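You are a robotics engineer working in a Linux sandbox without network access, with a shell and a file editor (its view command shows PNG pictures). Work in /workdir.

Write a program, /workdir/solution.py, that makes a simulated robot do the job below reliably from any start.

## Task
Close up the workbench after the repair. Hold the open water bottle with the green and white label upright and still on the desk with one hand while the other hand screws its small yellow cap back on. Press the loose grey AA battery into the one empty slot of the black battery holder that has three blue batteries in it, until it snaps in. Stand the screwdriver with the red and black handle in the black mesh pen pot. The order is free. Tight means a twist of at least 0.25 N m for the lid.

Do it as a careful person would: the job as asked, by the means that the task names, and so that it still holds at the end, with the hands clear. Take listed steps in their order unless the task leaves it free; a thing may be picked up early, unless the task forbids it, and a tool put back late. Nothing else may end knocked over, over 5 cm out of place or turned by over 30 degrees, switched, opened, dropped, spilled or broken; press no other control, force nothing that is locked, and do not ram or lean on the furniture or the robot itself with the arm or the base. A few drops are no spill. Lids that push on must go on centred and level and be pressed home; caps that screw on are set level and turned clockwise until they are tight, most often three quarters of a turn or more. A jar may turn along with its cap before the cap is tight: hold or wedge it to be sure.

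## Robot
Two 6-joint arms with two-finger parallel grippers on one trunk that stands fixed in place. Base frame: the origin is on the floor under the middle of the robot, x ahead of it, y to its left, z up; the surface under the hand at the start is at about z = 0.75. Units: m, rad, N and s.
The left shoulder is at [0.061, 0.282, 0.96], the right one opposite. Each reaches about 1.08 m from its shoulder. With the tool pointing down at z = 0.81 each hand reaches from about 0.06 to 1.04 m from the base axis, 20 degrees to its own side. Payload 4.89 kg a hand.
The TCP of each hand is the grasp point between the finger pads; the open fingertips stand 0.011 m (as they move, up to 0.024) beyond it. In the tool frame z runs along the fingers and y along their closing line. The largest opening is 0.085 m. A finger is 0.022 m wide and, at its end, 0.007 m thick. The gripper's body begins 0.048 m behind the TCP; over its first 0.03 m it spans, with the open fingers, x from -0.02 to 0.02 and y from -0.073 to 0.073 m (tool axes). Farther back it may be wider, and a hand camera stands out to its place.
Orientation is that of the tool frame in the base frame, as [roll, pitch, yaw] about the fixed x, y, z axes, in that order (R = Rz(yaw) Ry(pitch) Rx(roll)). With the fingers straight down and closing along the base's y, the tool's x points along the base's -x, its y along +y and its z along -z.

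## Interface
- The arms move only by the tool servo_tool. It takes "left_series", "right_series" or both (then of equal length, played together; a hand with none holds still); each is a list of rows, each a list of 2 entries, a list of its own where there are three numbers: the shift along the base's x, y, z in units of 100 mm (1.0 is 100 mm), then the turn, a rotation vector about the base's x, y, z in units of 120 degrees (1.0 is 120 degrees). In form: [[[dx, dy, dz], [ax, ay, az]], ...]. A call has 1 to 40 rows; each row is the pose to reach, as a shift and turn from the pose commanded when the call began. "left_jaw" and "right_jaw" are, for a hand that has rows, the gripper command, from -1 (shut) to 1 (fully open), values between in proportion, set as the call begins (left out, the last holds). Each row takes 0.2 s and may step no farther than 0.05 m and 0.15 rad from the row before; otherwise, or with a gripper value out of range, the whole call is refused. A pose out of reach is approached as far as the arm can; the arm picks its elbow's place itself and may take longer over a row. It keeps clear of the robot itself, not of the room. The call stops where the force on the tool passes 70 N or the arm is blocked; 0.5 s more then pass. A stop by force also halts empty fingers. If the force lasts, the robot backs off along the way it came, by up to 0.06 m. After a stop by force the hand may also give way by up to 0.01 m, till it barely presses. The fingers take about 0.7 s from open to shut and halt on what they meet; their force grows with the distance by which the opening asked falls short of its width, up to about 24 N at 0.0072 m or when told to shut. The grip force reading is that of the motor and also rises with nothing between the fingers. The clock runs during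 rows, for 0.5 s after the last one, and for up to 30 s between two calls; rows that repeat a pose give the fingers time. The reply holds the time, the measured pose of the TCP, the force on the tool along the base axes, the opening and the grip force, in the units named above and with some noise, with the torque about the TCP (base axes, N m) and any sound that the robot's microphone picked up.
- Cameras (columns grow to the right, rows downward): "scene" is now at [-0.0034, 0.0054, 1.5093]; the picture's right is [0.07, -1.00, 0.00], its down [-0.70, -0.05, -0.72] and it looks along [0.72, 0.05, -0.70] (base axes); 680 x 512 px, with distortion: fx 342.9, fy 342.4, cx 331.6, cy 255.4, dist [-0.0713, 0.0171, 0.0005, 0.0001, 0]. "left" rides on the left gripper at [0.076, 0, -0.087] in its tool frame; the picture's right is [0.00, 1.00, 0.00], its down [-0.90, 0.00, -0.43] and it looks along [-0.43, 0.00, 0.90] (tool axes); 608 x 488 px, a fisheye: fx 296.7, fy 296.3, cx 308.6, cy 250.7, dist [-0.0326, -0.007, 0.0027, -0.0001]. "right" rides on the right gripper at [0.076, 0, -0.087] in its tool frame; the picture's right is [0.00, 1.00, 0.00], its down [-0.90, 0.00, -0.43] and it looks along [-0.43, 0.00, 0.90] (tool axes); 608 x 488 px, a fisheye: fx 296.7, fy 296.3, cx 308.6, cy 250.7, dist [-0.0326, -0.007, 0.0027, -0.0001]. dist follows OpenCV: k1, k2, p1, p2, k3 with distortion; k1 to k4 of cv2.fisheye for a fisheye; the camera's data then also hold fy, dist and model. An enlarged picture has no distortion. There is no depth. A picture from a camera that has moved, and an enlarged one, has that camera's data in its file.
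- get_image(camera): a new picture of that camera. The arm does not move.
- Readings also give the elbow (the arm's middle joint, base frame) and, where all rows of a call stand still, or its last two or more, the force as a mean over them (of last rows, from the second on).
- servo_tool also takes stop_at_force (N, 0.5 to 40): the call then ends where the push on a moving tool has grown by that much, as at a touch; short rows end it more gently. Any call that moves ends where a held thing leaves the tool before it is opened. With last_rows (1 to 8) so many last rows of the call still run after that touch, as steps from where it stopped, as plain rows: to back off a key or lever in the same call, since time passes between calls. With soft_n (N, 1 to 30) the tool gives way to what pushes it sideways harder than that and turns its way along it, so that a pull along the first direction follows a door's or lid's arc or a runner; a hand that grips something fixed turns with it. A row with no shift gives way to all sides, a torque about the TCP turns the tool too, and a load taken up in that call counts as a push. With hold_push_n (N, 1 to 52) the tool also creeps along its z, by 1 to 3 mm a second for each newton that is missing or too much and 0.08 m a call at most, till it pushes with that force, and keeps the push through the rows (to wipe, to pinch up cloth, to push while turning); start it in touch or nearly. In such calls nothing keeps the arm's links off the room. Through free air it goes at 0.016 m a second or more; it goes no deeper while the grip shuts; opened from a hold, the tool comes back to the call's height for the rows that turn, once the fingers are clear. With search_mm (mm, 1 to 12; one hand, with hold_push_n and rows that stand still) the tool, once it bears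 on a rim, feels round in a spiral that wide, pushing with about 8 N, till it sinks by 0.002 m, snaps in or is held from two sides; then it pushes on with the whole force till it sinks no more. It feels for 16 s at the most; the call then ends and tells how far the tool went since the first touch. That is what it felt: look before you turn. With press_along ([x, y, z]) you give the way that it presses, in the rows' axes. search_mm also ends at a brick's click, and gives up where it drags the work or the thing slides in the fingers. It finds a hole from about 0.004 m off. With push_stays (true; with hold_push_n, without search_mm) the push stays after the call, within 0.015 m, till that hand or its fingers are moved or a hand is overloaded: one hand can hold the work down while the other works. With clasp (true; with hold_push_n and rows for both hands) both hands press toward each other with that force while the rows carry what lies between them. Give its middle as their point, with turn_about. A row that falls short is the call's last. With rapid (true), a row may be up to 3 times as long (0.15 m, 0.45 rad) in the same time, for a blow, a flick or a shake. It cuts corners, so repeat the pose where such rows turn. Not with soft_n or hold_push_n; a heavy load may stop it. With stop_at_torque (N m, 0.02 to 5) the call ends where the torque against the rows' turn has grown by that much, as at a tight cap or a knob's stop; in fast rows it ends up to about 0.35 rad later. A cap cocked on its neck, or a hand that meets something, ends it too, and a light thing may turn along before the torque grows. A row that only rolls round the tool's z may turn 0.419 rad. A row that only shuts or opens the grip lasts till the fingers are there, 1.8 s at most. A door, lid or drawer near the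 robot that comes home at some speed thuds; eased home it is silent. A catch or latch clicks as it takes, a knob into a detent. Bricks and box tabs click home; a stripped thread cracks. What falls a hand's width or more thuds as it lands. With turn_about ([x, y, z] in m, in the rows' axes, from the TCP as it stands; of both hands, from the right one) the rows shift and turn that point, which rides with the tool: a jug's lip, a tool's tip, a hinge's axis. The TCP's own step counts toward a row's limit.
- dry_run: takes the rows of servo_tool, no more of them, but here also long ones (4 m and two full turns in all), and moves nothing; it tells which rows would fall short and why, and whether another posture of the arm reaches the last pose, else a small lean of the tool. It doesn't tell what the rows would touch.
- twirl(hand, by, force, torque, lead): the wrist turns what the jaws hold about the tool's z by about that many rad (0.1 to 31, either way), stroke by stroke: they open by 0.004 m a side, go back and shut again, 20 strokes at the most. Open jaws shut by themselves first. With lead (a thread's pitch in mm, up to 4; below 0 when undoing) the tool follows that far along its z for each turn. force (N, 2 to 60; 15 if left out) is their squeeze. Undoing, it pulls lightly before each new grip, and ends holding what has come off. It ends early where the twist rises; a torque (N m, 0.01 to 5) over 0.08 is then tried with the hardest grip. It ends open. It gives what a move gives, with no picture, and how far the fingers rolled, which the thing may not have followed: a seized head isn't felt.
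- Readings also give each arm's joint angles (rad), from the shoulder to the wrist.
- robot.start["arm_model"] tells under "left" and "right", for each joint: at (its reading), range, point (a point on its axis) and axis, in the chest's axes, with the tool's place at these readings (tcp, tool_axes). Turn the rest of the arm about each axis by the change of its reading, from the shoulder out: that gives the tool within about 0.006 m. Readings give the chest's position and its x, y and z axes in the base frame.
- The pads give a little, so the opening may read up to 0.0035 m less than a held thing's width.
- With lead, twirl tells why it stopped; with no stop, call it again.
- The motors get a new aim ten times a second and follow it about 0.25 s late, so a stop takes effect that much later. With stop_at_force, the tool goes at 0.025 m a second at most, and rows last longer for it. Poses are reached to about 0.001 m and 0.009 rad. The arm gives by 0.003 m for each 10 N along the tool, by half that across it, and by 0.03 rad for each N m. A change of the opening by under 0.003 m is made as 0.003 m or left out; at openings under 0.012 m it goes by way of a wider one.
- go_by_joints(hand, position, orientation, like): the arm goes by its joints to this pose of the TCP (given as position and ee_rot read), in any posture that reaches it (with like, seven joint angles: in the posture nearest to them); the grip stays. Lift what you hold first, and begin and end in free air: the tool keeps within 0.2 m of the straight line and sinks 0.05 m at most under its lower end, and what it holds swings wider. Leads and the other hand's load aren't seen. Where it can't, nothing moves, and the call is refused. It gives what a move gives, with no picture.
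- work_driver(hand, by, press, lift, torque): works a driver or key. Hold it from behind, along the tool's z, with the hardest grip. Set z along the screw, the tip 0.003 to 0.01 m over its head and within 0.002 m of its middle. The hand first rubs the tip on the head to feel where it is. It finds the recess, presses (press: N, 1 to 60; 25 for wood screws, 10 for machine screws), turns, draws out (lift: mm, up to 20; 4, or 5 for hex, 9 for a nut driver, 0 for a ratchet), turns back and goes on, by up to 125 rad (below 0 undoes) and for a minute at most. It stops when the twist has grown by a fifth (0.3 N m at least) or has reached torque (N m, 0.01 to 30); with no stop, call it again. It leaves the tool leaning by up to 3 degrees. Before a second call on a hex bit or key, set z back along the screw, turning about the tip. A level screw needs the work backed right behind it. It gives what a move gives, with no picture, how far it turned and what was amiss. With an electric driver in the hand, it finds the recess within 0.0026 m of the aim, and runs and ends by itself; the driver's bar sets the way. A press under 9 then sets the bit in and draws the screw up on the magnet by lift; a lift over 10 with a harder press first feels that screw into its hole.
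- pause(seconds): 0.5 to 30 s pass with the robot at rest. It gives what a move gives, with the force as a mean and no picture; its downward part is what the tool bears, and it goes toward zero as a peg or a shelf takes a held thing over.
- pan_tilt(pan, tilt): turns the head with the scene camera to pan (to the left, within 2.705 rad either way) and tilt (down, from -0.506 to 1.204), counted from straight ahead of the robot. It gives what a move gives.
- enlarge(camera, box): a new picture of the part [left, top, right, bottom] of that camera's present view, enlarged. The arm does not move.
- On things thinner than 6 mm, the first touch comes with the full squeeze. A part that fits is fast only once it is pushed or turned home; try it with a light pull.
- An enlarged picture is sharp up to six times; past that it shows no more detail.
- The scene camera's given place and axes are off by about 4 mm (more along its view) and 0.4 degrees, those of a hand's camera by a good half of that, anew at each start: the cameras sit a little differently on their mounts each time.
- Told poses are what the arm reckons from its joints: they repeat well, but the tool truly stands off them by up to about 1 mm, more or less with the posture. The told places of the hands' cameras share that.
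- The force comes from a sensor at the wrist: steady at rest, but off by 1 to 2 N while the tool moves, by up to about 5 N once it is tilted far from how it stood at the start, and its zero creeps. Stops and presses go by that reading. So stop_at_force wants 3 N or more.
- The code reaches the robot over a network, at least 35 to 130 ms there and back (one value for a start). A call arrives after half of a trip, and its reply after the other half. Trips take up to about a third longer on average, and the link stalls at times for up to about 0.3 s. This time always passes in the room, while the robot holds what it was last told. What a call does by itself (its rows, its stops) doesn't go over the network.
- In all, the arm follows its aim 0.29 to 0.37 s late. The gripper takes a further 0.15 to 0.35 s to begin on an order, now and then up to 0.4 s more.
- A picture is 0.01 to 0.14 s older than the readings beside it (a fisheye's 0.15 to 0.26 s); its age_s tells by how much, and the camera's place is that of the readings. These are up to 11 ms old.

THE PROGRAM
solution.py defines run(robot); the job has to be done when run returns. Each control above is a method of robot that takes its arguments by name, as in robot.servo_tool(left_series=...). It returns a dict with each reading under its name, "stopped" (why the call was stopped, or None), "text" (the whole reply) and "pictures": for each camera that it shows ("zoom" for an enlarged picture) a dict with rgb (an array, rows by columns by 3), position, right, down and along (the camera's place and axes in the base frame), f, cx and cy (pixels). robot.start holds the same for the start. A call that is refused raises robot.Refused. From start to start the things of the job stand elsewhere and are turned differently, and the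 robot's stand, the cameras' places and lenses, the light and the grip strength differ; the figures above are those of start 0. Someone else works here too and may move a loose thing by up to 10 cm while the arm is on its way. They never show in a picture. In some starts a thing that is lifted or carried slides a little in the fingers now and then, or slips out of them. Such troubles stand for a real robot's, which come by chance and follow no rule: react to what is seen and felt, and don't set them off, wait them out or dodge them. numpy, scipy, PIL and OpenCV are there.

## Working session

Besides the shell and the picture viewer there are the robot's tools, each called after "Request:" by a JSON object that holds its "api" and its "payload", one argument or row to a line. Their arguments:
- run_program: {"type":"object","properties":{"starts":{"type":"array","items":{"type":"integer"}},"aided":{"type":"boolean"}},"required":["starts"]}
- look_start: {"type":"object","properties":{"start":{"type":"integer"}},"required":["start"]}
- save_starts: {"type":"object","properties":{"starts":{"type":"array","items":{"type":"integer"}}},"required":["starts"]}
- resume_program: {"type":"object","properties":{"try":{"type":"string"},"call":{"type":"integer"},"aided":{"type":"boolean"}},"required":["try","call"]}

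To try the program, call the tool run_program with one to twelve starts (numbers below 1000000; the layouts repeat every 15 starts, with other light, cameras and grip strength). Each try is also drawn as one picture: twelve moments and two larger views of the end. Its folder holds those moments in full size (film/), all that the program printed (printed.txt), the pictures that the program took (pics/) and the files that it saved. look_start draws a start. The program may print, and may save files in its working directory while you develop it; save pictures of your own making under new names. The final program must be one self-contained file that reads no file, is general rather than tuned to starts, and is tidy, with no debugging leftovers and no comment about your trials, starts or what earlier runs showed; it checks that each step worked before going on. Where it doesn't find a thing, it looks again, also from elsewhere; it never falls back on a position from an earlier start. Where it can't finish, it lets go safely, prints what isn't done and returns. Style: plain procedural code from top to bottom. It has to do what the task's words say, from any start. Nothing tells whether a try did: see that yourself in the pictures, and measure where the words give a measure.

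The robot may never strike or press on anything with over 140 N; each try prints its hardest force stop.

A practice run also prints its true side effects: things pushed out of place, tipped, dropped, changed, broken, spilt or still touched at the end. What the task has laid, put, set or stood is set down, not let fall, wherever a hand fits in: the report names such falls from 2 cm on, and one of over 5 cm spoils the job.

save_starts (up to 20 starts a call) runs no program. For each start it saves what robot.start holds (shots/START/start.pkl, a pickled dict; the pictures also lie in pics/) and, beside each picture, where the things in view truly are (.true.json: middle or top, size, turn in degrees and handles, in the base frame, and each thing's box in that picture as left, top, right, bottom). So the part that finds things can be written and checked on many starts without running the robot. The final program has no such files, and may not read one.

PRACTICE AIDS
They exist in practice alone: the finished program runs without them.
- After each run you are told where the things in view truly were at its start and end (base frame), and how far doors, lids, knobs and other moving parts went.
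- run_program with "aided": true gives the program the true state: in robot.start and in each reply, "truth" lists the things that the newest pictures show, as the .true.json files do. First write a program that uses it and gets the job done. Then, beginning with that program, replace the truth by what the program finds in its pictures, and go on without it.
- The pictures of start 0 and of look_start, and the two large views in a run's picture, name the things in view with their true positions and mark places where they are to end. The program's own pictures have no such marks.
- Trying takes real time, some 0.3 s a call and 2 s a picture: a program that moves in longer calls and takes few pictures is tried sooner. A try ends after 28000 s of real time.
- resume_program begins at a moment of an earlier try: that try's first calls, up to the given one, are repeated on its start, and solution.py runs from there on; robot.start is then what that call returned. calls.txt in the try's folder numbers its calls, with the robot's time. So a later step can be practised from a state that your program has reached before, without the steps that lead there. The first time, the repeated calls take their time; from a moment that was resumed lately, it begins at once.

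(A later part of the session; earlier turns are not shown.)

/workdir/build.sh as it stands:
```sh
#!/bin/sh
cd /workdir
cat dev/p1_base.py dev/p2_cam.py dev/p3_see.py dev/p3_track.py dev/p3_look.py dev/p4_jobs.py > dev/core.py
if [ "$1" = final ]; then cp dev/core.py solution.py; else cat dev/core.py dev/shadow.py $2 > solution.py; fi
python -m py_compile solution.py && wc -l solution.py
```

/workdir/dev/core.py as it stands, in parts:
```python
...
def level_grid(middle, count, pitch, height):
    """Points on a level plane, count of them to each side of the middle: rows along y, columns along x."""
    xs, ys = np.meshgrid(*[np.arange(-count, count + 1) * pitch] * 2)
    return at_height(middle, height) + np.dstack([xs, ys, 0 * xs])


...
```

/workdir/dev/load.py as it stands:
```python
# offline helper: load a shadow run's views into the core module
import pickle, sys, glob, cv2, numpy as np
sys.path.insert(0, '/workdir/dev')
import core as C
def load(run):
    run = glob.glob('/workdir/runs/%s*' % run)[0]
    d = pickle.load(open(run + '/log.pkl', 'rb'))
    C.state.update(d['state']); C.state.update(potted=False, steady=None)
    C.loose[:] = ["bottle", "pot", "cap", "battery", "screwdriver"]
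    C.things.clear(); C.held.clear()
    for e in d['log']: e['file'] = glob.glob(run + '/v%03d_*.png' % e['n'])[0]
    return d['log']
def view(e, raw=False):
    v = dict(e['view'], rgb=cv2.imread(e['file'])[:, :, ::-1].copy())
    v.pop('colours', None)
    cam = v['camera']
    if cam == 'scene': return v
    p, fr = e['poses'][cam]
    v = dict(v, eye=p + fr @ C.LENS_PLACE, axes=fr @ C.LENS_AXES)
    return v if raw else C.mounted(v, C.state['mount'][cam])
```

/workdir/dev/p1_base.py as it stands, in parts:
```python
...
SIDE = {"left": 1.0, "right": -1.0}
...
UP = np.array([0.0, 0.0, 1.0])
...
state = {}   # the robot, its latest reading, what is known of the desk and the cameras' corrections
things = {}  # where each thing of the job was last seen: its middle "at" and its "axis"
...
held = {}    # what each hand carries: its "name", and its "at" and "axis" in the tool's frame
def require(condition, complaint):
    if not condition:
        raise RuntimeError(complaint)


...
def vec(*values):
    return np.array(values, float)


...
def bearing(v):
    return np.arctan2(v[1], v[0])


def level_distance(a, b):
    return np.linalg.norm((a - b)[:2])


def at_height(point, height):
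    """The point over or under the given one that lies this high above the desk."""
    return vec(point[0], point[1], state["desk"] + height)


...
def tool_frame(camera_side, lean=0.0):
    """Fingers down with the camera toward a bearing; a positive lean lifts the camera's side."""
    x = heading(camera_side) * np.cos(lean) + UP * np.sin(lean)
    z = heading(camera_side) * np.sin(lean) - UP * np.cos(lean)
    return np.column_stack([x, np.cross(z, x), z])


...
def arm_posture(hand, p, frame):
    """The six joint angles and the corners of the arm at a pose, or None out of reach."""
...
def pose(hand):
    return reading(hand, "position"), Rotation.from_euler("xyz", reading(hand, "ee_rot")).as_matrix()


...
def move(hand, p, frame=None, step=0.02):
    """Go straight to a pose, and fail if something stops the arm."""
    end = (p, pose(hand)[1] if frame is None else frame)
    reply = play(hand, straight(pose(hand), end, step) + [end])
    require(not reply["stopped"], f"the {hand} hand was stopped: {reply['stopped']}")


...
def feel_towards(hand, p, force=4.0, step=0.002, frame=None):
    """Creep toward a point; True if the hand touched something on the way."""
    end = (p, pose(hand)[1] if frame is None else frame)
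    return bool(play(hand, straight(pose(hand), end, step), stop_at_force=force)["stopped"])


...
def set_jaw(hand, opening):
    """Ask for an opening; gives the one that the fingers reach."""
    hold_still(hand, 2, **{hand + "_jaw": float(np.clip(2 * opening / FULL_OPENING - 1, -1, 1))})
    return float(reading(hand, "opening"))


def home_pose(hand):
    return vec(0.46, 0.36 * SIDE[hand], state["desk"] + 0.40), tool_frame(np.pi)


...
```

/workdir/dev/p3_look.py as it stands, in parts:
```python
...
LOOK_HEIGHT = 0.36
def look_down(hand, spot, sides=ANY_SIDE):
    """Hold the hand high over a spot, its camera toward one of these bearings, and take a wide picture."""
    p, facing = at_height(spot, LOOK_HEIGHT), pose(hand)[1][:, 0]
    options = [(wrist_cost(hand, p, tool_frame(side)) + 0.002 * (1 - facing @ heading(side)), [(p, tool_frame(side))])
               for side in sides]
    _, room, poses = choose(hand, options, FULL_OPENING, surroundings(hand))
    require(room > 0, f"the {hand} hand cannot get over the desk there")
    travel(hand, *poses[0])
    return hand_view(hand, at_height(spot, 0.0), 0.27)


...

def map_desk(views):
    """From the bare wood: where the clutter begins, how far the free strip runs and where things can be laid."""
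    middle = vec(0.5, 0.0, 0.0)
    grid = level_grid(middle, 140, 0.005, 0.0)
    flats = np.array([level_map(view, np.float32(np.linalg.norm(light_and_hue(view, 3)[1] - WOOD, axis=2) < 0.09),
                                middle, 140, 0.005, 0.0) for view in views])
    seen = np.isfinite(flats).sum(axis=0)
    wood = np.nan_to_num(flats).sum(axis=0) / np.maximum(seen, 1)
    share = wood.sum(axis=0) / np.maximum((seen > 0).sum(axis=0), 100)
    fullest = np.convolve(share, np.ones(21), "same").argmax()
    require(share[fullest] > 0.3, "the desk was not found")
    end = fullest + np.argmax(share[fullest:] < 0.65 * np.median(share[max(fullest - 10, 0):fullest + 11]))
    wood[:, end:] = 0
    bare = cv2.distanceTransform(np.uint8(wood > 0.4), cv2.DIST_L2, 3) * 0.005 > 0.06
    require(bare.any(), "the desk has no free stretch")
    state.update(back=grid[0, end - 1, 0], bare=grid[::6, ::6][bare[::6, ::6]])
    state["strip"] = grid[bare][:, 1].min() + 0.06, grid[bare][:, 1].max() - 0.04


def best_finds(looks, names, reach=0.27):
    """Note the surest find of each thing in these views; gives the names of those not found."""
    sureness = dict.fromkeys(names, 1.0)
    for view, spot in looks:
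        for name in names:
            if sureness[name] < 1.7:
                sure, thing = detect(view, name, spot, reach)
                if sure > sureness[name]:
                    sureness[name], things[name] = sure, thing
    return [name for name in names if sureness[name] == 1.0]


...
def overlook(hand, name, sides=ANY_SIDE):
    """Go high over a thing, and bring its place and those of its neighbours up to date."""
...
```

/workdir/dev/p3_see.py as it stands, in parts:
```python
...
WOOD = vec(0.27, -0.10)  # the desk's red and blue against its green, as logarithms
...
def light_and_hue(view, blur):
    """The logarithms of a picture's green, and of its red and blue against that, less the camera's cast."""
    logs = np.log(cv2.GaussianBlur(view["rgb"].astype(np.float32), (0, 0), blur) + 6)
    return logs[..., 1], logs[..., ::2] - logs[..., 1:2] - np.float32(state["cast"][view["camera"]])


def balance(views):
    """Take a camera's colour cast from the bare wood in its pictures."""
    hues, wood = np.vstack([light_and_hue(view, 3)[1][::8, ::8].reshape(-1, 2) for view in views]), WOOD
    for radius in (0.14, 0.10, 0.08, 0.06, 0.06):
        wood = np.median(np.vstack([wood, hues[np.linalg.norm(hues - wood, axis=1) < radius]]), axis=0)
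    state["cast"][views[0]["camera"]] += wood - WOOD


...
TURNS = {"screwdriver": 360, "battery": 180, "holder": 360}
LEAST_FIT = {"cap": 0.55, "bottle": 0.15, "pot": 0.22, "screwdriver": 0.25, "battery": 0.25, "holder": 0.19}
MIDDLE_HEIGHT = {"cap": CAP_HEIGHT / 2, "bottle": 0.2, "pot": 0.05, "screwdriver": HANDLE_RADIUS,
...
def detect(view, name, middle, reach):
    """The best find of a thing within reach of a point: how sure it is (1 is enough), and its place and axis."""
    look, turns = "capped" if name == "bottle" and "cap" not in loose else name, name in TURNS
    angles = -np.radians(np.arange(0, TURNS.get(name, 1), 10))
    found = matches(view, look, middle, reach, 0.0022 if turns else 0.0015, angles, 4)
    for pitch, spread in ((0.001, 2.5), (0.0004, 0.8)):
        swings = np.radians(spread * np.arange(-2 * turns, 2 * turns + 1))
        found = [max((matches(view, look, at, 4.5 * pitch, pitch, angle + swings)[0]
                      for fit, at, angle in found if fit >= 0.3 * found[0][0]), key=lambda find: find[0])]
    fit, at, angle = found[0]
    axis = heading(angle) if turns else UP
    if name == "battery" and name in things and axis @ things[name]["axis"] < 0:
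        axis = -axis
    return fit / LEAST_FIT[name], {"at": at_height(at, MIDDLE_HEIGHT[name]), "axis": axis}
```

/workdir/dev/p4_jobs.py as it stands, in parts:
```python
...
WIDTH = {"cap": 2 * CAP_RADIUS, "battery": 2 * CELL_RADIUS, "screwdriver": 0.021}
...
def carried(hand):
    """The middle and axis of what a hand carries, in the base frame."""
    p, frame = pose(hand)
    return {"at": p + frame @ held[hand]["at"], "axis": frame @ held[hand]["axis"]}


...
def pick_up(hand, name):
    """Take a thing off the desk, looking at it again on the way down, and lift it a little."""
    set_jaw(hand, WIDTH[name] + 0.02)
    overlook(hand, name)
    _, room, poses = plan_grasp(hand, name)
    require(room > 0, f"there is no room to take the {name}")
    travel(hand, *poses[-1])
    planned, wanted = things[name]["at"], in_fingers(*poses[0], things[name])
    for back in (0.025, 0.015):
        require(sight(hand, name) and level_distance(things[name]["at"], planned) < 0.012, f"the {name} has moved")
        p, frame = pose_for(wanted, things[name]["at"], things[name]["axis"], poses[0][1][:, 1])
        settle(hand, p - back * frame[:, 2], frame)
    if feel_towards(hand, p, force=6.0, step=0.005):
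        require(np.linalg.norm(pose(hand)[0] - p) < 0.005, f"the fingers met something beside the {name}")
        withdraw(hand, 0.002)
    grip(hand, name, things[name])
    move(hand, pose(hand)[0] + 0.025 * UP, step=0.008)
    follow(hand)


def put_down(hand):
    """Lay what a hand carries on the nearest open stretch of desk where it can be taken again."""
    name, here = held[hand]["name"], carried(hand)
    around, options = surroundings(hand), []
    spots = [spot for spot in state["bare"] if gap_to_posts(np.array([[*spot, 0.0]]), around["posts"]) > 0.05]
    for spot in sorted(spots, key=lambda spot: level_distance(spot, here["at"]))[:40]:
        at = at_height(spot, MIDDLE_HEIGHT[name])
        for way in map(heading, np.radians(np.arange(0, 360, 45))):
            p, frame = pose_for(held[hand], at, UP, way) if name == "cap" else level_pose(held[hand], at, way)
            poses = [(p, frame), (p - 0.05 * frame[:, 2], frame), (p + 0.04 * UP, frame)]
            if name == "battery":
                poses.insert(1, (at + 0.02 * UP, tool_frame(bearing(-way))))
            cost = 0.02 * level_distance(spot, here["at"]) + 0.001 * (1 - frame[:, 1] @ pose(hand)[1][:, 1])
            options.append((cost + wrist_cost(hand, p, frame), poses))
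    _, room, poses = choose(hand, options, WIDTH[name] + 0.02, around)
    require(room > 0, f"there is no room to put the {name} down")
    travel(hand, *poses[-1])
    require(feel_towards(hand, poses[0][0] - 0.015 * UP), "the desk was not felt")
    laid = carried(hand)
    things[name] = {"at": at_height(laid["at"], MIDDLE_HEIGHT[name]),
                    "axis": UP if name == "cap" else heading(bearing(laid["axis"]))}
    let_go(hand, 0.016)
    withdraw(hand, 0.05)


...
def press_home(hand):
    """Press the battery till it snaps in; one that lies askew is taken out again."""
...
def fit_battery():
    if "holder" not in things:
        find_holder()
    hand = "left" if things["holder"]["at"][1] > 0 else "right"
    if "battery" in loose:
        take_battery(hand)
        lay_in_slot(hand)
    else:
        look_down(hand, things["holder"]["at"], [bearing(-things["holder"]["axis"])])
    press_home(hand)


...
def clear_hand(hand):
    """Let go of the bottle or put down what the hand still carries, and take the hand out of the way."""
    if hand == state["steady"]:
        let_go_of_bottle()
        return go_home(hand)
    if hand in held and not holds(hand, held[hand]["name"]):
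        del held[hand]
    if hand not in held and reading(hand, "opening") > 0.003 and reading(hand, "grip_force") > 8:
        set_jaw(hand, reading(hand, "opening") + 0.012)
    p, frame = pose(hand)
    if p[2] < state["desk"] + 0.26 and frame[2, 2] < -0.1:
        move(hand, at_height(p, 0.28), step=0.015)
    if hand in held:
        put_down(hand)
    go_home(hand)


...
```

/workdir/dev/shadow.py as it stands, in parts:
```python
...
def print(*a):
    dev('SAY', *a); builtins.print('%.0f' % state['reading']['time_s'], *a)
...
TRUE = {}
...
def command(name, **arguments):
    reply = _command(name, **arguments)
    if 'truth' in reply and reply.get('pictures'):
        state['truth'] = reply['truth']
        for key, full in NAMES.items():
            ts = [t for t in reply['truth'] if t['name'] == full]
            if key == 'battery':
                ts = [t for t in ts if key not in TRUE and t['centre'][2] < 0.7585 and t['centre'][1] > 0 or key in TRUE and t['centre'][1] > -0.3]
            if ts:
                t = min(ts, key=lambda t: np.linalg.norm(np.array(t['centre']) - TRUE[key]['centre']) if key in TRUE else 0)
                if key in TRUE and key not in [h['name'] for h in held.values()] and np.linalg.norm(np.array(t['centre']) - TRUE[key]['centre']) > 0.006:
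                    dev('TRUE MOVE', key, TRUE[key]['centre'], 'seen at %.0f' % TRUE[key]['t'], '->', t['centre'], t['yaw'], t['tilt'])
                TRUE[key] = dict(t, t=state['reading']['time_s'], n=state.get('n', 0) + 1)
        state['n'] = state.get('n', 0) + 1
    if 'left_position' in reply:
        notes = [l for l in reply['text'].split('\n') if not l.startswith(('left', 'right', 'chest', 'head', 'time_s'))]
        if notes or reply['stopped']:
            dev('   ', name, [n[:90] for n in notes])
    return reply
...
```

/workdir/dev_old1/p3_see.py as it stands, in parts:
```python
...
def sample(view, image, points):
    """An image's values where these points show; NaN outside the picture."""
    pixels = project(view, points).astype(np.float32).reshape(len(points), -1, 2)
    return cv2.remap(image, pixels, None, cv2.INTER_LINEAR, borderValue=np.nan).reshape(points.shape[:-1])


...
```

View /tmp/w/a.png

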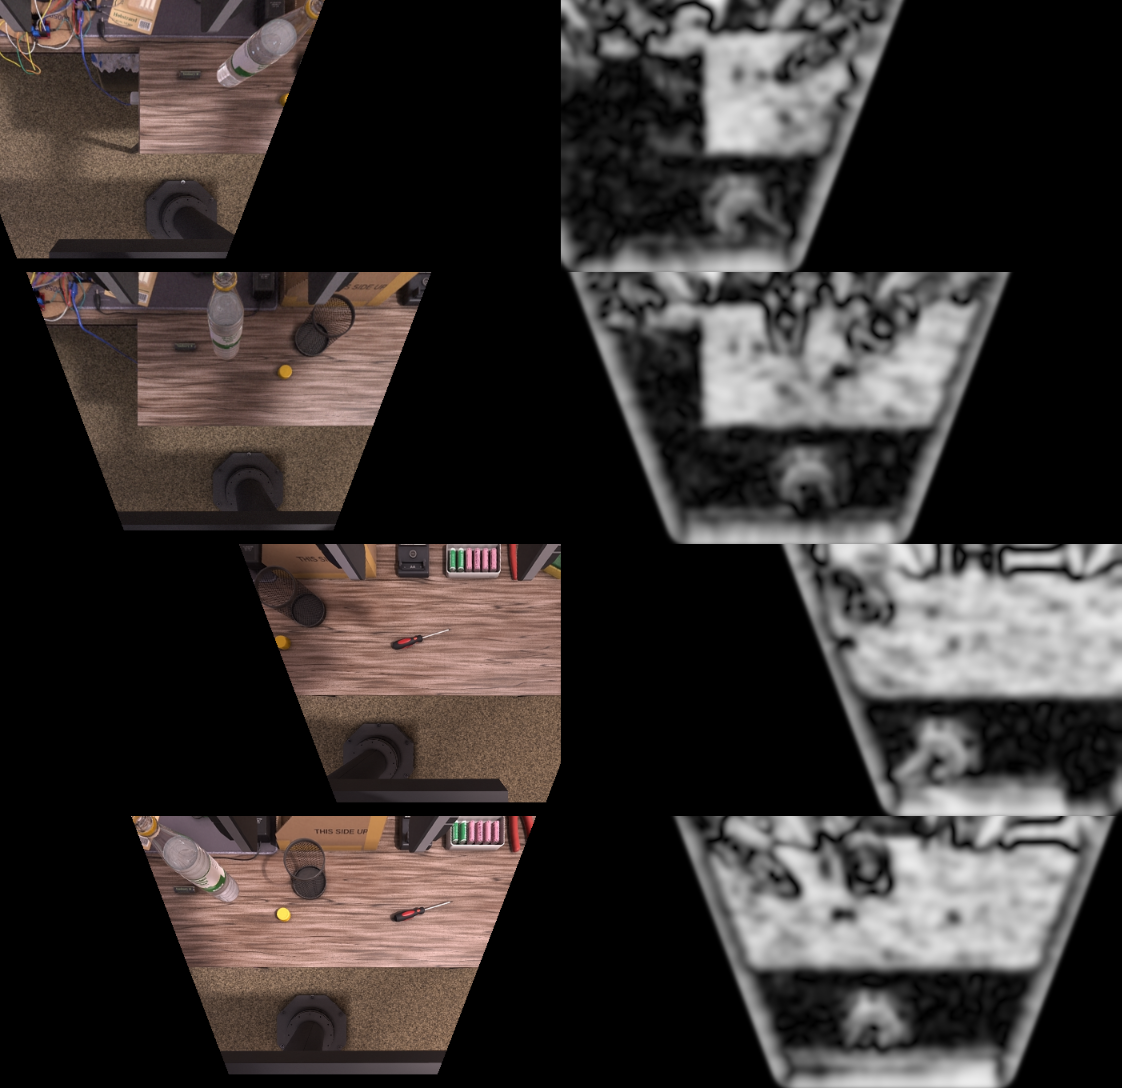

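```bash
cd /workdir && python - <<'EOF'
import json,glob,numpy as np
N={'water bottle':'bot','lid':'cap','pen pot':'pot','cross-head screwdriver':'scr','AA battery':'bat',"spare holder's second slot":'slot'}
for s in range(15):
    got={}
    for f in glob.glob('shots/%d/**/*.true.json'%s,recursive=True):
        d=json.load(open(f))
        for t in (d if isinstance(d,list) else d.get('things',d.get('truth',[]))):
            if t['name'] in N:
                k=N[t['name']]
                if k=='bat' and (t['centre'][2]>0.7585 or t['centre'][1]<-0.1): continue
                got[k]='%s(%.2f,%.2f%s)'%(k,t['centre'][0],t['centre'][1],',%d'%t['yaw'] if k in('scr','bat','slot') else '')
    print(s,' '.join(got.get(k,k+'?') for k in ('bot','cap','pot','scr','bat','slot')))
EOF
ls runs; ls runs/015*/ | head -20
```

```text
0 bot(0.57,0.13) cap(0.51,-0.01) pot(0.59,-0.07) scr(0.52,-0.35,107) bat(0.57,0.23,-90) slot(0.92,0.37,122)
1 bot(0.48,-0.11) cap? pot(0.49,-0.26) scr(0.39,-0.42,85) bat(0.47,0.13,-90) slot?
2 bot(0.58,-0.05) cap(0.51,-0.01) pot(0.61,-0.23) scr(0.49,-0.34,-113) bat(0.57,0.23,-90) slot?
3 bot(0.46,-0.11) cap? pot(0.46,-0.35) scr(0.30,-0.22,-113) bat(0.42,0.23,-90) slot?
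4 bot(0.30,0.11) cap? pot(0.40,-0.41) scr(0.29,-0.29,99) bat? slot(0.77,0.32,122)
5 bot(0.44,0.04) cap? pot(0.34,-0.53) scr(0.27,-0.23,82) bat(0.42,0.18,-90) slot?
6 bot(0.35,0.09) cap? pot(0.38,-0.27) scr(0.42,-0.17,-171) bat? slot(0.77,0.32,122)
7 bot(0.30,0.18) cap? pot(0.37,-0.45) scr(0.28,-0.20,0) bat? slot(0.72,0.32,122)
8 bot(0.48,-0.06) cap? pot(0.28,-0.49) scr(0.28,-0.23,120) bat(0.42,0.18,-90) slot(0.77,0.32,122)
9 bot(0.27,0.25) cap? pot(0.34,-0.50) scr(0.29,-0.17,48) bat? slot(0.72,0.32,122)
10 bot(0.46,0.02) cap? pot(0.50,-0.14) scr(0.50,-0.34,-119) bat(0.47,0.18,-90) slot(0.82,0.32,122)
11 bot(0.44,-0.09) cap(0.51,-0.01) pot(0.59,-0.31) scr(0.43,-0.32,-45) bat(0.57,0.23,-90) slot?
12 bot(0.61,-0.05) cap(0.51,-0.01) pot(0.61,-0.17) scr(0.42,-0.32,-76) bat? slot?
13 bot(0.40,0.08) cap? pot(0.32,-0.44) scr(0.23,-0.24,61) bat? slot(0.72,0.32,122)
14 bot(0.60,0.08) cap(0.51,-0.01) pot(0.59,-0.31) scr(0.45,-0.34,67) bat(0.57,0.23,-90) slot?
002_start0
003_start0
004_start0
005_start0
006_start0
007_start0
007_start1
007_start6
007_start7
007_start8
007_start9
008_start8
009_start8
010_start8
011_start8
012_start8
013_start8
014_start7
015_start17
015_start18
015_start19
015_start20
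015_start22
015_start25
015_start28
016_start0
017_start0
runs/015_start17/:
calls.txt
film
film.png
log.pkl
pics
printed.txt
solution.py
v000_survey.png
v001_survey.png
v002_survey.png
v003_survey.png
v004_survey.png
v005_survey.png
v006_cal_left.png
v007_cal_left.png
v008_cal_left.png
v009_cal_left.png
v010_cal_left.png
v011_tour.png
```

```bash
cd /workdir && python - <<'EOF'
import re
def sub(path, old, new, count=1):
    s=open(path).read(); assert s.count(old)>=1, (path, old); open(path,'w').write(s.replace(old,new,count))
sub('dev/p3_see.py','''def balance(views):
    """Take a camera's colour cast from the bare wood in its pictures."""
    hues, wood = np.vstack([light_and_hue(view, 3)[1][::8, ::8].reshape(-1, 2) for view in views]), WOOD
    for radius in (0.14, 0.10, 0.08, 0.06, 0.06):
        wood = np.median(np.vstack([wood, hues[np.linalg.norm(hues - wood, axis=1) < radius]]), axis=0)
''','''def desk_grid():
    return level_grid(vec(0.5, 0.0, 0.0), 350, 0.002, 0.0)


def grain_hues(view):
    """The hue at each point of the desk's grid that shows streaks along the desk, as wood does; else NaN."""
    grid = desk_grid()
    along, across = np.nan_to_num(np.gradient(cv2.blur(sample(view, light_and_hue(view, 0.8)[0], grid), (2, 2))))
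    streaks = cv2.GaussianBlur((across ** 2 - along ** 2) / (across ** 2 + along ** 2 + 0.005 ** 2), (0, 0), 5)
    hue = light_and_hue(view, 3)[1]
    return np.dstack([np.where(streaks > 0.3, sample(view, hue[..., k].copy(), grid), np.nan) for k in (0, 1)])


def balance(views):
    """Take a camera's colour cast from the bare wood in its pictures."""
    hues, wood = np.vstack([grain_hues(view)[::3, ::3].reshape(-1, 2) for view in views]), WOOD
    for radius in (0.2, 0.14, 0.10, 0.08, 0.06):
        wood = np.median(np.vstack([wood, hues[np.linalg.norm(hues - wood, axis=1) < radius]]), axis=0)
''')
s=open('dev/p3_look.py').read()
a=s.index('def map_desk'); b=s.index('def best_finds')
s=s[:a]+'''def map_desk(views):
    """From the bare wood: where the clutter begins, how far the free strip runs and where things can be laid."""
    grid = desk_grid()
    seen = np.sum([np.isfinite(sample(view, np.float32(view["rgb"][..., 1]), grid)) for view in views], axis=0)
    wood = np.sum([np.linalg.norm(grain_hues(view) - WOOD, axis=2) < 0.1 for view in views], axis=0) / np.maximum(seen, 1)
    share = wood.sum(axis=0) / np.maximum((seen > 0).sum(axis=0), 250)
    fullest = np.convolve(share, np.ones(51), "same").argmax()
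    require(share[fullest] > 0.3, "the desk was not found")
    end = fullest + np.argmax(share[fullest:] < 0.6 * np.median(share[max(fullest - 25, 0):fullest + 26]))
    wood[:, end:] = 0
    bare = cv2.distanceTransform(np.uint8(wood > 0.4), cv2.DIST_L2, 3) * 0.002 > 0.06
    require(bare.any(), "the desk has no free stretch")
    ys = grid[(wood > 0.4).sum(axis=1) > 50, 0, 1]
    state.update(back=grid[0, end - 1, 0], bare=grid[::15, ::15][bare[::15, ::15]], strip=(ys.min() + 0.14, ys.max() - 0.07))


'''+s[b:]
open('dev/p3_look.py','w').write(s)
EOF
./build.sh; cat > /tmp/w/d2.py <<'EOF'
import sys; sys.path.insert(0,'/workdir/dev')
from load import *
import time
L=load('017')
for k in C.state['cast']: C.state['cast'][k][:]=0
vs=[view(e,True) for e in L[:4]]
t=time.time()
for h in C.HANDS: C.balance([v for v in vs if v['camera']==h])
C.balance([view(e) for e in L[10:14]])
C.map_desk(vs)
print(time.time()-t, C.state['cast'],C.state['back'],C.state['strip'],len(C.state['bare']))
o=lambda a: a[::-1,::-1].transpose(1,0,2)[220:560]
ims=[o(np.dstack([(np.linalg.norm(C.grain_hues(v)-C.WOOD,axis=2)<0.1)*255, np.isfinite(C.grain_hues(v)[...,0])*255,np.isfinite(C.grain_hues(v)[...,0])*255])) for v in vs+[view(e) for e in L[10:14]]]
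im=np.vstack([np.hstack(ims[i::4]) for i in range(4)]).astype(np.uint8)
cv2.imwrite('/tmp/w/a.png',cv2.resize(im,None,fx=0.5,fy=0.5))
b=C.state['bare']; print(b.min(0),b.max(0))
EOF
python /tmp/w/d2.py
```

```text
1459 solution.pyTraceback (most recent call last):
  File "/tmp/w/d2.py", line 10, in <module>
    C.map_desk(vs)
    ~~~~~~~~~~^^^^
  File "/workdir/dev/core.py", line 743, in map_desk
    require(share[fullest] > 0.3, "the desk was not found")
    ~~~~~~~^^^^^^^^^^^^^^^^^^^^^^^^^^^^^^^^^^^^^^^^^^^^^^^^
  File "/workdir/dev/core.py", line 34, in require
    raise RuntimeError(complaint)
RuntimeError: the desk was not found
```

View /tmp/w/a.png

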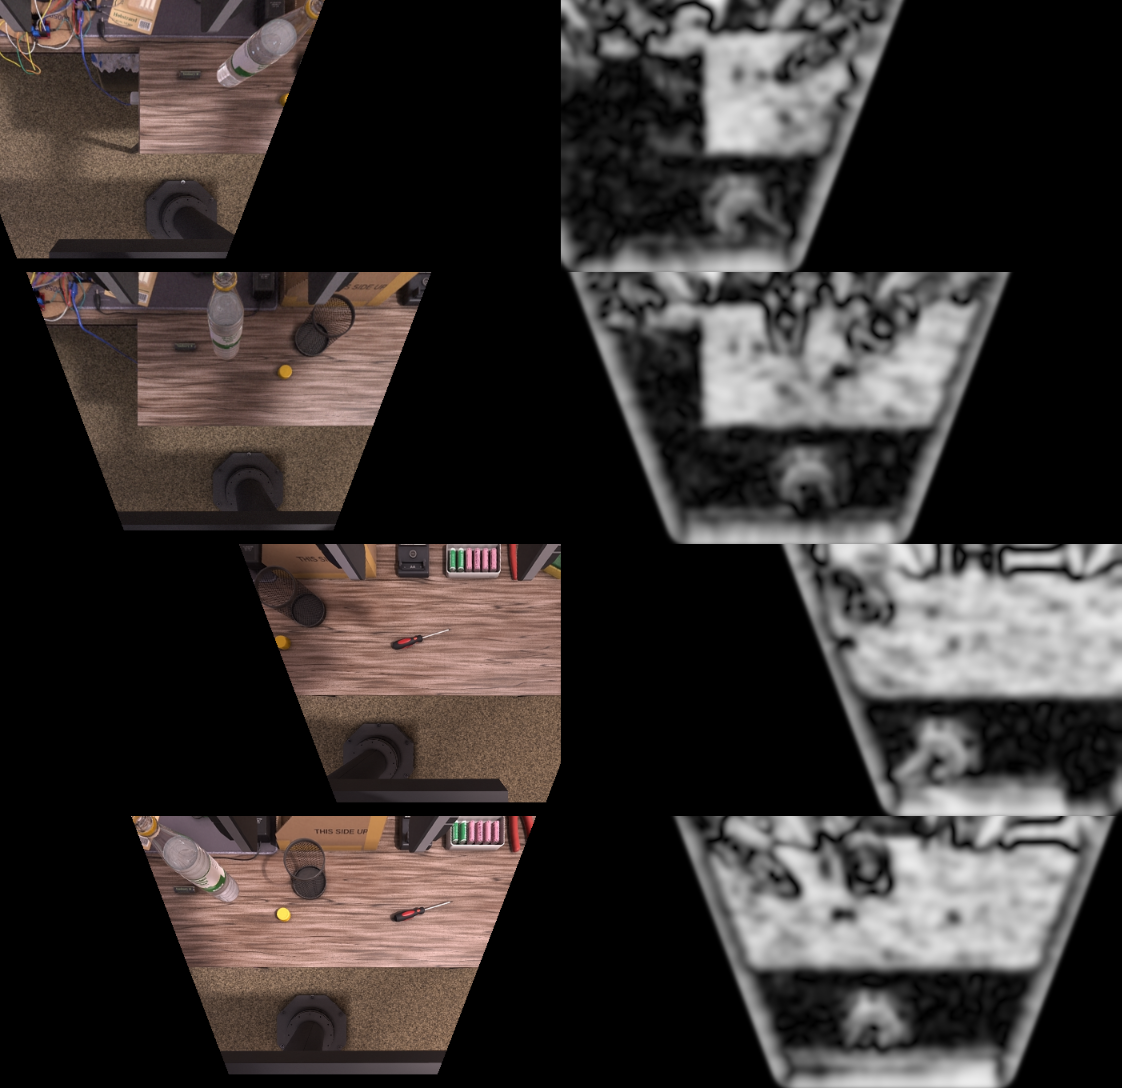

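```bash
cd /workdir && cat > /tmp/w/ed.py <<'EOF'
def sub(path, old, new, count=1):
    path='/workdir/dev/'+path
    s=open(path).read(); assert s.count(old)>=1, (path, old); open(path,'w').write(s.replace(old,new,count))
def swap(path, start, end, new):
    path='/workdir/dev/'+path
    s=open(path).read(); a=s.index(start); b=s.index(end,a+1) if end else len(s)
    open(path,'w').write(s[:a]+new+s[b:])
EOF
python - <<'EOF'
import sys; sys.path.insert(0,'/tmp/w')
from ed import *
sub('p3_see.py','''    along, across = np.nan_to_num(np.gradient(cv2.blur(sample(view, light_and_hue(view, 0.8)[0], grid), (2, 2))))
    streaks = cv2.GaussianBlur((across ** 2 - along ** 2) / (across ** 2 + along ** 2 + 0.005 ** 2), (0, 0), 5)
''','''    light = sample(view, light_and_hue(view, 0.8)[0], grid)
    across, along = [np.nan_to_num(cv2.Sobel(light, -1, *way)) ** 2 for way in ((1, 0), (0, 1))]
    streaks = cv2.GaussianBlur((across - along) / (across + along + 0.002), (0, 0), 5)
''')
EOF
./build.sh; python /tmp/w/d2.py
```

```text
1460 solution.py
1.2078278064727783 {'left': array([-0.02985542,  0.02883693]), 'right': array([-0.01523687,  0.01007979]), 'scene': array([-0.02732633,  0.00797914])} 0.666 (np.float64(-0.56), np.float64(0.28)) 75
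[ 0.46 -0.7   0.75] [0.58 0.26 0.75]
```

View /tmp/w/a.png

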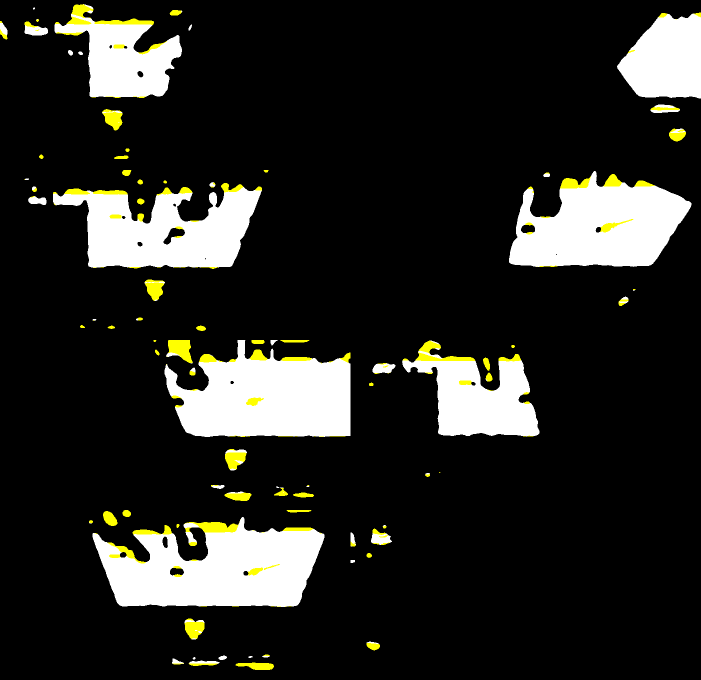

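```bash
cd /workdir && python - <<'EOF'
import sys; sys.path.insert(0,'/tmp/w')
from ed import *
sub('p1_base.py','''def home_pose(hand):''','''def in_reach(hand, spot, height):
    """The point this high over a spot, drawn toward the shoulder where the lifted arm could not get there."""
    shoulder = vec(0.06, 0.42 * SIDE[hand], 0.0)
    return at_height(shoulder + (spot - shoulder) * min(1.0, 0.79 / level_distance(spot, shoulder)), height)


def home_pose(hand):''')
sub('p3_look.py','p, facing = at_height(spot, LOOK_HEIGHT), pose(hand)[1][:, 0]','p, facing = in_reach(hand, spot, LOOK_HEIGHT), pose(hand)[1][:, 0]')
sub('p4_jobs.py','move(hand, at_height(p, 0.28), step=0.015)','move(hand, in_reach(hand, p, 0.28), step=0.015)')
sub('p4_jobs.py','''    set_jaw(hand, WIDTH[name] + 0.02)
    overlook(hand, name)''','''    require(not held, "the hands are not free")
    set_jaw(hand, WIDTH[name] + 0.02)
    overlook(hand, name)''')
sub('p4_jobs.py','''    require(feel_towards(hand, poses[0][0] - 0.015 * UP), "the desk was not felt")
    laid = carried(hand)
''','''    touched = feel_towards(hand, poses[0][0] - 0.015 * UP)
    laid = carried(hand)
    if not touched or pose(hand)[0][2] - poses[0][0][2] > 0.012:
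        state["bare"] = [spot for spot in state["bare"] if level_distance(spot, laid["at"]) > 0.1]
        require(False, "the desk was not felt where it should be")
''')
sub('p4_jobs.py','''    else:
        look_down(hand, things["holder"]["at"], [bearing(-things["holder"]["axis"])])
    press_home(hand)''','''    else:
        look_down(hand, things["holder"]["at"], [bearing(-things["holder"]["axis"])])
    press_home(hand)''')
sub('p3_see.py','''LEAST_FIT = {"cap": 0.55, "bottle": 0.15, "pot": 0.22,''','''LEAST_FIT = {"cap": 0.55, "bottle": 0.15, "capped": 0.35, "pot": 0.22,''')
sub('p3_see.py','return fit / LEAST_FIT[name],','return fit / LEAST_FIT[look],')
sub('shadow.py','''            if key == 'battery':
''','''            if key == 'battery' and key in TRUE and key not in [h['name'] for h in held.values()]:
                ts = [t for t in ts if np.linalg.norm(np.array(t['centre']) - TRUE[key]['centre']) < 0.2]
            if key == 'battery':
''')
EOF
./build.sh; cat > /tmp/w/k1.py <<'EOF'
import sys; sys.path.insert(0,'/workdir/dev')
from load import *
L=load('017')
for slot in ((0.9217,0.3727),(0.7217,0.3227),(0.82,0.27),(0.95,0.3)):
    s=C.vec(*slot,0.76); fr=C.tool_frame(np.radians(-58))
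    for h in (0.36,0.28):
        p=C.in_reach('left',s,h); po=C.arm_posture('left',p,fr); print(slot,h,np.round(p,3),None if po is None else np.round(po[0],2))
    for h in (0.1,0.04):
        po=C.arm_posture('left',C.at_height(s,h),fr); print('   ',h,None if po is None else np.round(po[0],2))
EOF
python /tmp/w/k1.py
```

```text
1472 solution.py
(0.9217, 0.3727) 0.36 [0.849 0.377 1.11 ] [-0.12  0.77  0.57  1.35  1.57  2.01]
(0.9217, 0.3727) 0.28 [0.849 0.377 1.03 ] [-0.12  0.74  0.84  1.58  1.57  2.01]
    0.1 [-0.1   1.05  0.72  1.77  1.57  2.03]
    0.04 [-0.1   1.1   0.78  1.88  1.57  2.03]
(0.7217, 0.3227) 0.36 [0.722 0.323 1.11 ] [-0.06  0.39  1.18  1.57  1.57  2.07]
(0.7217, 0.3227) 0.28 [0.722 0.323 1.03 ] [-0.06  0.41  1.35  1.77  1.57  2.07]
    0.1 [-0.06  0.58  1.6   2.18  1.57  2.07]
    0.04 [-0.06  0.67  1.63  2.3   1.57  2.07]
(0.82, 0.27) 0.36 [0.82 0.27 1.11] [0.02 0.71 0.68 1.39 1.57 2.15]
(0.82, 0.27) 0.28 [0.82 0.27 1.03] [0.02 0.69 0.92 1.61 1.57 2.15]
    0.1 [0.02 0.8  1.19 2.   1.57 2.15]
    0.04 [0.02 0.87 1.23 2.11 1.57 2.15]
(0.95, 0.3) 0.36 [0.843 0.314 1.11 ] [-0.04  0.77  0.57  1.35  1.57  2.09]
(0.95, 0.3) 0.28 [0.843 0.314 1.03 ] [-0.04  0.74  0.84  1.58  1.57  2.09]
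    0.1 [-0.02  1.2   0.42  1.62  1.57  2.11]
    0.04 [-0.02  1.24  0.5   1.74  1.57  2.11]
```

Request:
{"api": "run_program", "payload": {
  "starts": [0,7,9,2],
  "aided": true
}}

```text
start 0: the program ran to its end; ended at 1106 s after 477 calls; force stops 0; side effects: none; picture: runs/018_start0/film.png
truly, at the start (base frame, m): water bottle middle [0.572, 0.132, 0.856], turned -77.0 degrees; spare holder's second slot middle [0.922, 0.373, 0.76], turned 122.0 degrees; cross-head screwdriver middle [0.52, -0.352, 0.759], turned 107.0 degrees; pen pot middle [0.589, -0.075, 0.799], turned -18.0 degrees; jumper wire middle [0.715, 0.491, 0.83]; jumper wire middle [0.707, 0.507, 0.833]; near flywheel middle [0.725, 0.574, 0.9], turned to -0.0 degrees (shut 0.0, open 360.0); adapter cord middle [0.655, 0.234, 0.752]; AA battery middle [0.57, 0.23, 0.757], turned -90.0 degrees; lid middle [0.51, -0.01, 0.756], turned -90.0 degrees; target box middle [0.783, -0.12, 0.851], turned -90.0 degrees; hot glue stick middle [0.768, 0.312, 0.763], turned -16.0 degrees; hot glue stick middle [0.771, 0.323, 0.763], turned -16.0 degrees; hot glue stick middle [0.774, 0.335, 0.763], turned -16.0 degrees; jumper wire middle [0.746, 0.39, 0.762]; opened glue stick pack middle [0.775, 0.349, 0.76], turned -106.0 degrees
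truly, at the end (base frame, m): water bottle middle [0.572, 0.131, 0.856], turned -76.0 degrees; spare holder's second slot middle [0.921, 0.373, 0.76], turned 122.0 degrees; cross-head screwdriver middle [0.591, -0.071, 0.816], turned 36.0 degrees; pen pot middle [0.589, -0.075, 0.799], turned -18.0 degrees; near flywheel middle [0.725, 0.574, 0.9], turned to -0.0 degrees (shut 0.0, open 360.0); jumper wire middle [0.707, 0.507, 0.833]; jumper wire middle [0.715, 0.491, 0.83]
truly, parts that move: near flywheel turns from 0 (shut) to 360 (open) degrees: -0 at the start, -0 to -0 on the way, -0 at the end; test button slides from 0 (shut) to 2 (open) mm: -0 at the start, -0 to -0 on the way, -0 at the end; tester needle turns from 0 (shut) to 84 (open) degrees: 0 at the start, 0 to 0 on the way, 0 at the end; far flywheel turns from 0 (shut) to 360 (open) degrees: -0 at the start, -0 to -0 on the way, -0 at the end; launcher turret turns from 0 (shut) to 30 (open) degrees: 0 at the start, 0 to 0 on the way, 0 at the end; tape measure hook slides from 0 (shut) to 58 (open) mm: -0 at the start, -0 to -0 on the way, -0 at the end
108 Could not yet cap the bottle: the right hand was stopped: stopped in row 10 (right hand): the held thing left the tool; the commanded pose is now the measured one.
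466 Could not yet cap the bottle: the cap would not sit on the neck.
670 Could not yet cap the bottle: the cap would not sit on the neck.
873 Could not yet cap the bottle: the cap would not sit on the neck.
1075 Could not yet cap the bottle: the cap would not sit on the neck.
1106 Not done: cap the bottle.

start 7: the program ran to its end; ended at 617 s after 257 calls; force stops 0; side effects: none; picture: runs/018_start7/film.png
truly, at the start (base frame, m): water bottle middle [0.297, 0.179, 0.856], turned 107.0 degrees; spare holder's second slot middle [0.722, 0.322, 0.76], turned 122.0 degrees; cross-head screwdriver middle [0.28, -0.195, 0.759], turned 0.0 degrees; pen pot middle [0.369, -0.453, 0.799], turned 145.0 degrees; jumper wire middle [0.515, 0.441, 0.83]; jumper wire middle [0.507, 0.457, 0.833]; hot glue stick middle [0.568, 0.261, 0.763], turned -16.0 degrees; hot glue stick middle [0.571, 0.273, 0.763], turned -16.0 degrees; near flywheel middle [0.526, 0.524, 0.9], turned to -0.0 degrees (shut 0.0, open 360.0); hot glue stick middle [0.574, 0.285, 0.763], turned -16.0 degrees; jumper wire middle [0.546, 0.339, 0.762]; opened glue stick pack middle [0.575, 0.299, 0.76], turned -106.0 degrees; adapter cord middle [0.455, 0.184, 0.752]; jumper wire middle [0.502, 0.358, 0.755]; far flywheel middle [0.631, 0.524, 0.902], turned to -0.0 degrees (shut 0.0, open 360.0); ultrasonic sensor middle [0.624, 0.355, 0.762], turned -170.0 degrees
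truly, at the end (base frame, m): water bottle middle [0.297, 0.179, 0.856], turned 107.0 degrees; spare holder's second slot middle [0.721, 0.322, 0.76], turned 122.0 degrees; cross-head screwdriver middle [0.367, -0.458, 0.816], turned -85.0 degrees; pen pot middle [0.369, -0.454, 0.799], turned 144.0 degrees; near flywheel middle [0.526, 0.524, 0.9], turned to -0.0 degrees (shut 0.0, open 360.0); lid middle [0.297, 0.179, 0.96], turned 31.0 degrees; jumper wire middle [0.507, 0.457, 0.833]; jumper wire middle [0.515, 0.441, 0.83]; far flywheel middle [0.631, 0.524, 0.902], turned to -0.0 degrees (shut 0.0, open 360.0); launcher turret middle [0.578, 0.633, 0.974], turned to 0.0 degrees (shut 0.0, open 30.0); jumper wire middle [0.529, 0.498, 0.81]; test button middle [0.516, -0.385, 0.771], slid to -0.0 (shut 0.0, open 0.002); jumper wire middle [0.492, 0.45, 0.776]; target box middle [0.583, -0.17, 0.851], turned -90.0 degrees; sensor lead middle [0.582, 0.414, 0.78]; sensor lead middle [0.579, 0.414, 0.779]
truly, parts that move: near flywheel turns from 0 (shut) to 360 (open) degrees: -0 at the start, -0 to -0 on the way, -0 at the end; far flywheel turns from 0 (shut) to 360 (open) degrees: -0 at the start, -0 to -0 on the way, -0 at the end; launcher turret turns from 0 (shut) to 30 (open) degrees: 0 at the start, 0 to 0 on the way, 0 at the end; test button slides from 0 (shut) to 2 (open) mm: -0 at the start, -0 to -0 on the way, -0 at the end; tester needle turns from 0 (shut) to 84 (open) degrees: 0 at the start, 0 to 0 on the way, 0 at the end; tape measure hook slides from 0 (shut) to 58 (open) mm: -0 at the start, -0 to -0 on the way, -0 at the end; tape measure lock slides from 0 (shut) to 8 (open) mm: 0 at the start, 0 to 0 on the way, 0 at the end
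460 Could not yet stand the screwdriver in the pot: the screwdriver has shifted too far in the fingers.

start 9: the program ran to its end; ended at 501 s after 222 calls; force stops 0; side effects: none; picture: runs/018_start9/film.png
truly, at the start (base frame, m): water bottle middle [0.268, 0.252, 0.856], turned -155.0 degrees; spare holder's second slot middle [0.722, 0.323, 0.76], turned 122.0 degrees; cross-head screwdriver middle [0.289, -0.17, 0.759], turned 48.0 degrees; pen pot middle [0.34, -0.497, 0.799], turned 169.0 degrees; target box middle [0.583, -0.17, 0.851], turned -90.0 degrees; near flywheel middle [0.525, 0.524, 0.9], turned to -0.0 degrees (shut 0.0, open 360.0); jumper wire middle [0.515, 0.441, 0.83]; jumper wire middle [0.507, 0.457, 0.833]; far flywheel middle [0.63, 0.525, 0.902], turned to -0.0 degrees (shut 0.0, open 360.0); hot glue stick middle [0.568, 0.262, 0.763], turned -16.0 degrees; hot glue stick middle [0.571, 0.273, 0.763], turned -16.0 degrees; hot glue stick middle [0.574, 0.285, 0.763], turned -16.0 degrees; 9 volt adapter middle [0.522, -0.005, 0.776], turned -90.0 degrees; jumper wire middle [0.546, 0.34, 0.762]; opened glue stick pack middle [0.575, 0.299, 0.76], turned -106.0 degrees; adapter cord middle [0.455, 0.184, 0.752]
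truly, at the end (base frame, m): water bottle middle [0.267, 0.252, 0.856], turned -155.0 degrees; spare holder's second slot middle [0.722, 0.322, 0.76], turned 122.0 degrees; cross-head screwdriver middle [0.343, -0.494, 0.816], turned 39.0 degrees; pen pot middle [0.34, -0.497, 0.799], turned 169.0 degrees; lid middle [0.267, 0.252, 0.96], turned 50.0 degrees; near flywheel middle [0.525, 0.524, 0.9], turned to -0.0 degrees (shut 0.0, open 360.0); jumper wire middle [0.507, 0.457, 0.833]; jumper wire middle [0.515, 0.441, 0.83]; far flywheel middle [0.63, 0.525, 0.902], turned to -0.0 degrees (shut 0.0, open 360.0); launcher turret middle [0.578, 0.633, 0.974], turned to 0.0 degrees (shut 0.0, open 30.0); jumper wire middle [0.529, 0.498, 0.81]; test button middle [0.516, -0.385, 0.771], slid to -0.0 (shut 0.0, open 0.002); jumper wire middle [0.492, 0.45, 0.776]; target box middle [0.583, -0.17, 0.851], turned -90.0 degrees; sensor lead middle [0.582, 0.414, 0.78]; sensor lead middle [0.579, 0.414, 0.779]
truly, parts that move: near flywheel turns from 0 (shut) to 360 (open) degrees: -0 at the start, -0 to -0 on the way, -0 at the end; far flywheel turns from 0 (shut) to 360 (open) degrees: -0 at the start, -0 to -0 on the way, -0 at the end; launcher turret turns from 0 (shut) to 30 (open) degrees: 0 at the start, 0 to 0 on the way, 0 at the end; test button slides from 0 (shut) to 2 (open) mm: -0 at the start, -0 to -0 on the way, -0 at the end; tester needle turns from 0 (shut) to 84 (open) degrees: 0 at the start, 0 to 0 on the way, 0 at the end; tape measure hook slides from 0 (shut) to 58 (open) mm: -0 at the start, -0 to -0 on the way, -0 at the end; tape measure lock slides from 0 (shut) to 8 (open) mm: 0 at the start, 0 to 0 on the way, 0 at the end
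278 Could not yet fit the battery: the left hand was stopped: stopped in row 9 (left hand): the held thing left the tool; the commanded pose is now the measured one.

start 2: the program ran to its end; ended at 417 s after 185 calls; force stops 0; side effects: none; picture: runs/018_start2/film.png
truly, at the start (base frame, m): water bottle middle [0.578, -0.053, 0.856], turned -10.0 degrees; cross-head screwdriver middle [0.487, -0.337, 0.759], turned -113.0 degrees; pen pot middle [0.608, -0.229, 0.799], turned 9.0 degrees; target box middle [0.783, -0.12, 0.851], turned -90.0 degrees; test button middle [0.716, -0.335, 0.771], slid to -0.0 (shut 0.0, open 0.002); lid middle [0.51, -0.01, 0.756], turned -90.0 degrees; battery tester middle [0.725, -0.335, 0.767], turned -90.0 degrees; AA battery middle [0.57, 0.23, 0.757], turned -90.0 degrees; adapter cord middle [0.655, 0.234, 0.752]
truly, at the end (base frame, m): water bottle middle [0.578, -0.054, 0.856], turned -12.0 degrees; cross-head screwdriver middle [0.61, -0.225, 0.816], turned 78.0 degrees; pen pot middle [0.608, -0.229, 0.799], turned 9.0 degrees; lid middle [0.578, -0.054, 0.96], turned 72.0 degrees; near flywheel middle [0.726, 0.574, 0.9], turned to -0.0 degrees (shut 0.0, open 360.0); jumper wire middle [0.707, 0.507, 0.833]; jumper wire middle [0.715, 0.491, 0.83]
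truly, parts that move: test button slides from 0 (shut) to 2 (open) mm: -0 at the start, -0 to -0 on the way, -0 at the end; near flywheel turns from 0 (shut) to 360 (open) degrees: -0 at the start, -0 to -0 on the way, -0 at the end; tester needle turns from 0 (shut) to 84 (open) degrees: 0 at the start, 0 to 0 on the way, 0 at the end; far flywheel turns from 0 (shut) to 360 (open) degrees: -0 at the start, -0 to -0 on the way, -0 at the end; launcher turret turns from 0 (shut) to 30 (open) degrees: 0 at the start, 0 to 0 on the way, 0 at the end; tape measure lock slides from 0 (shut) to 8 (open) mm: 0 at the start, 0 to 0 on the way, 0 at the end; tape measure hook slides from 0 (shut) to 58 (open) mm: -0 at the start, -0 to -0 on the way, -0 at the end
```

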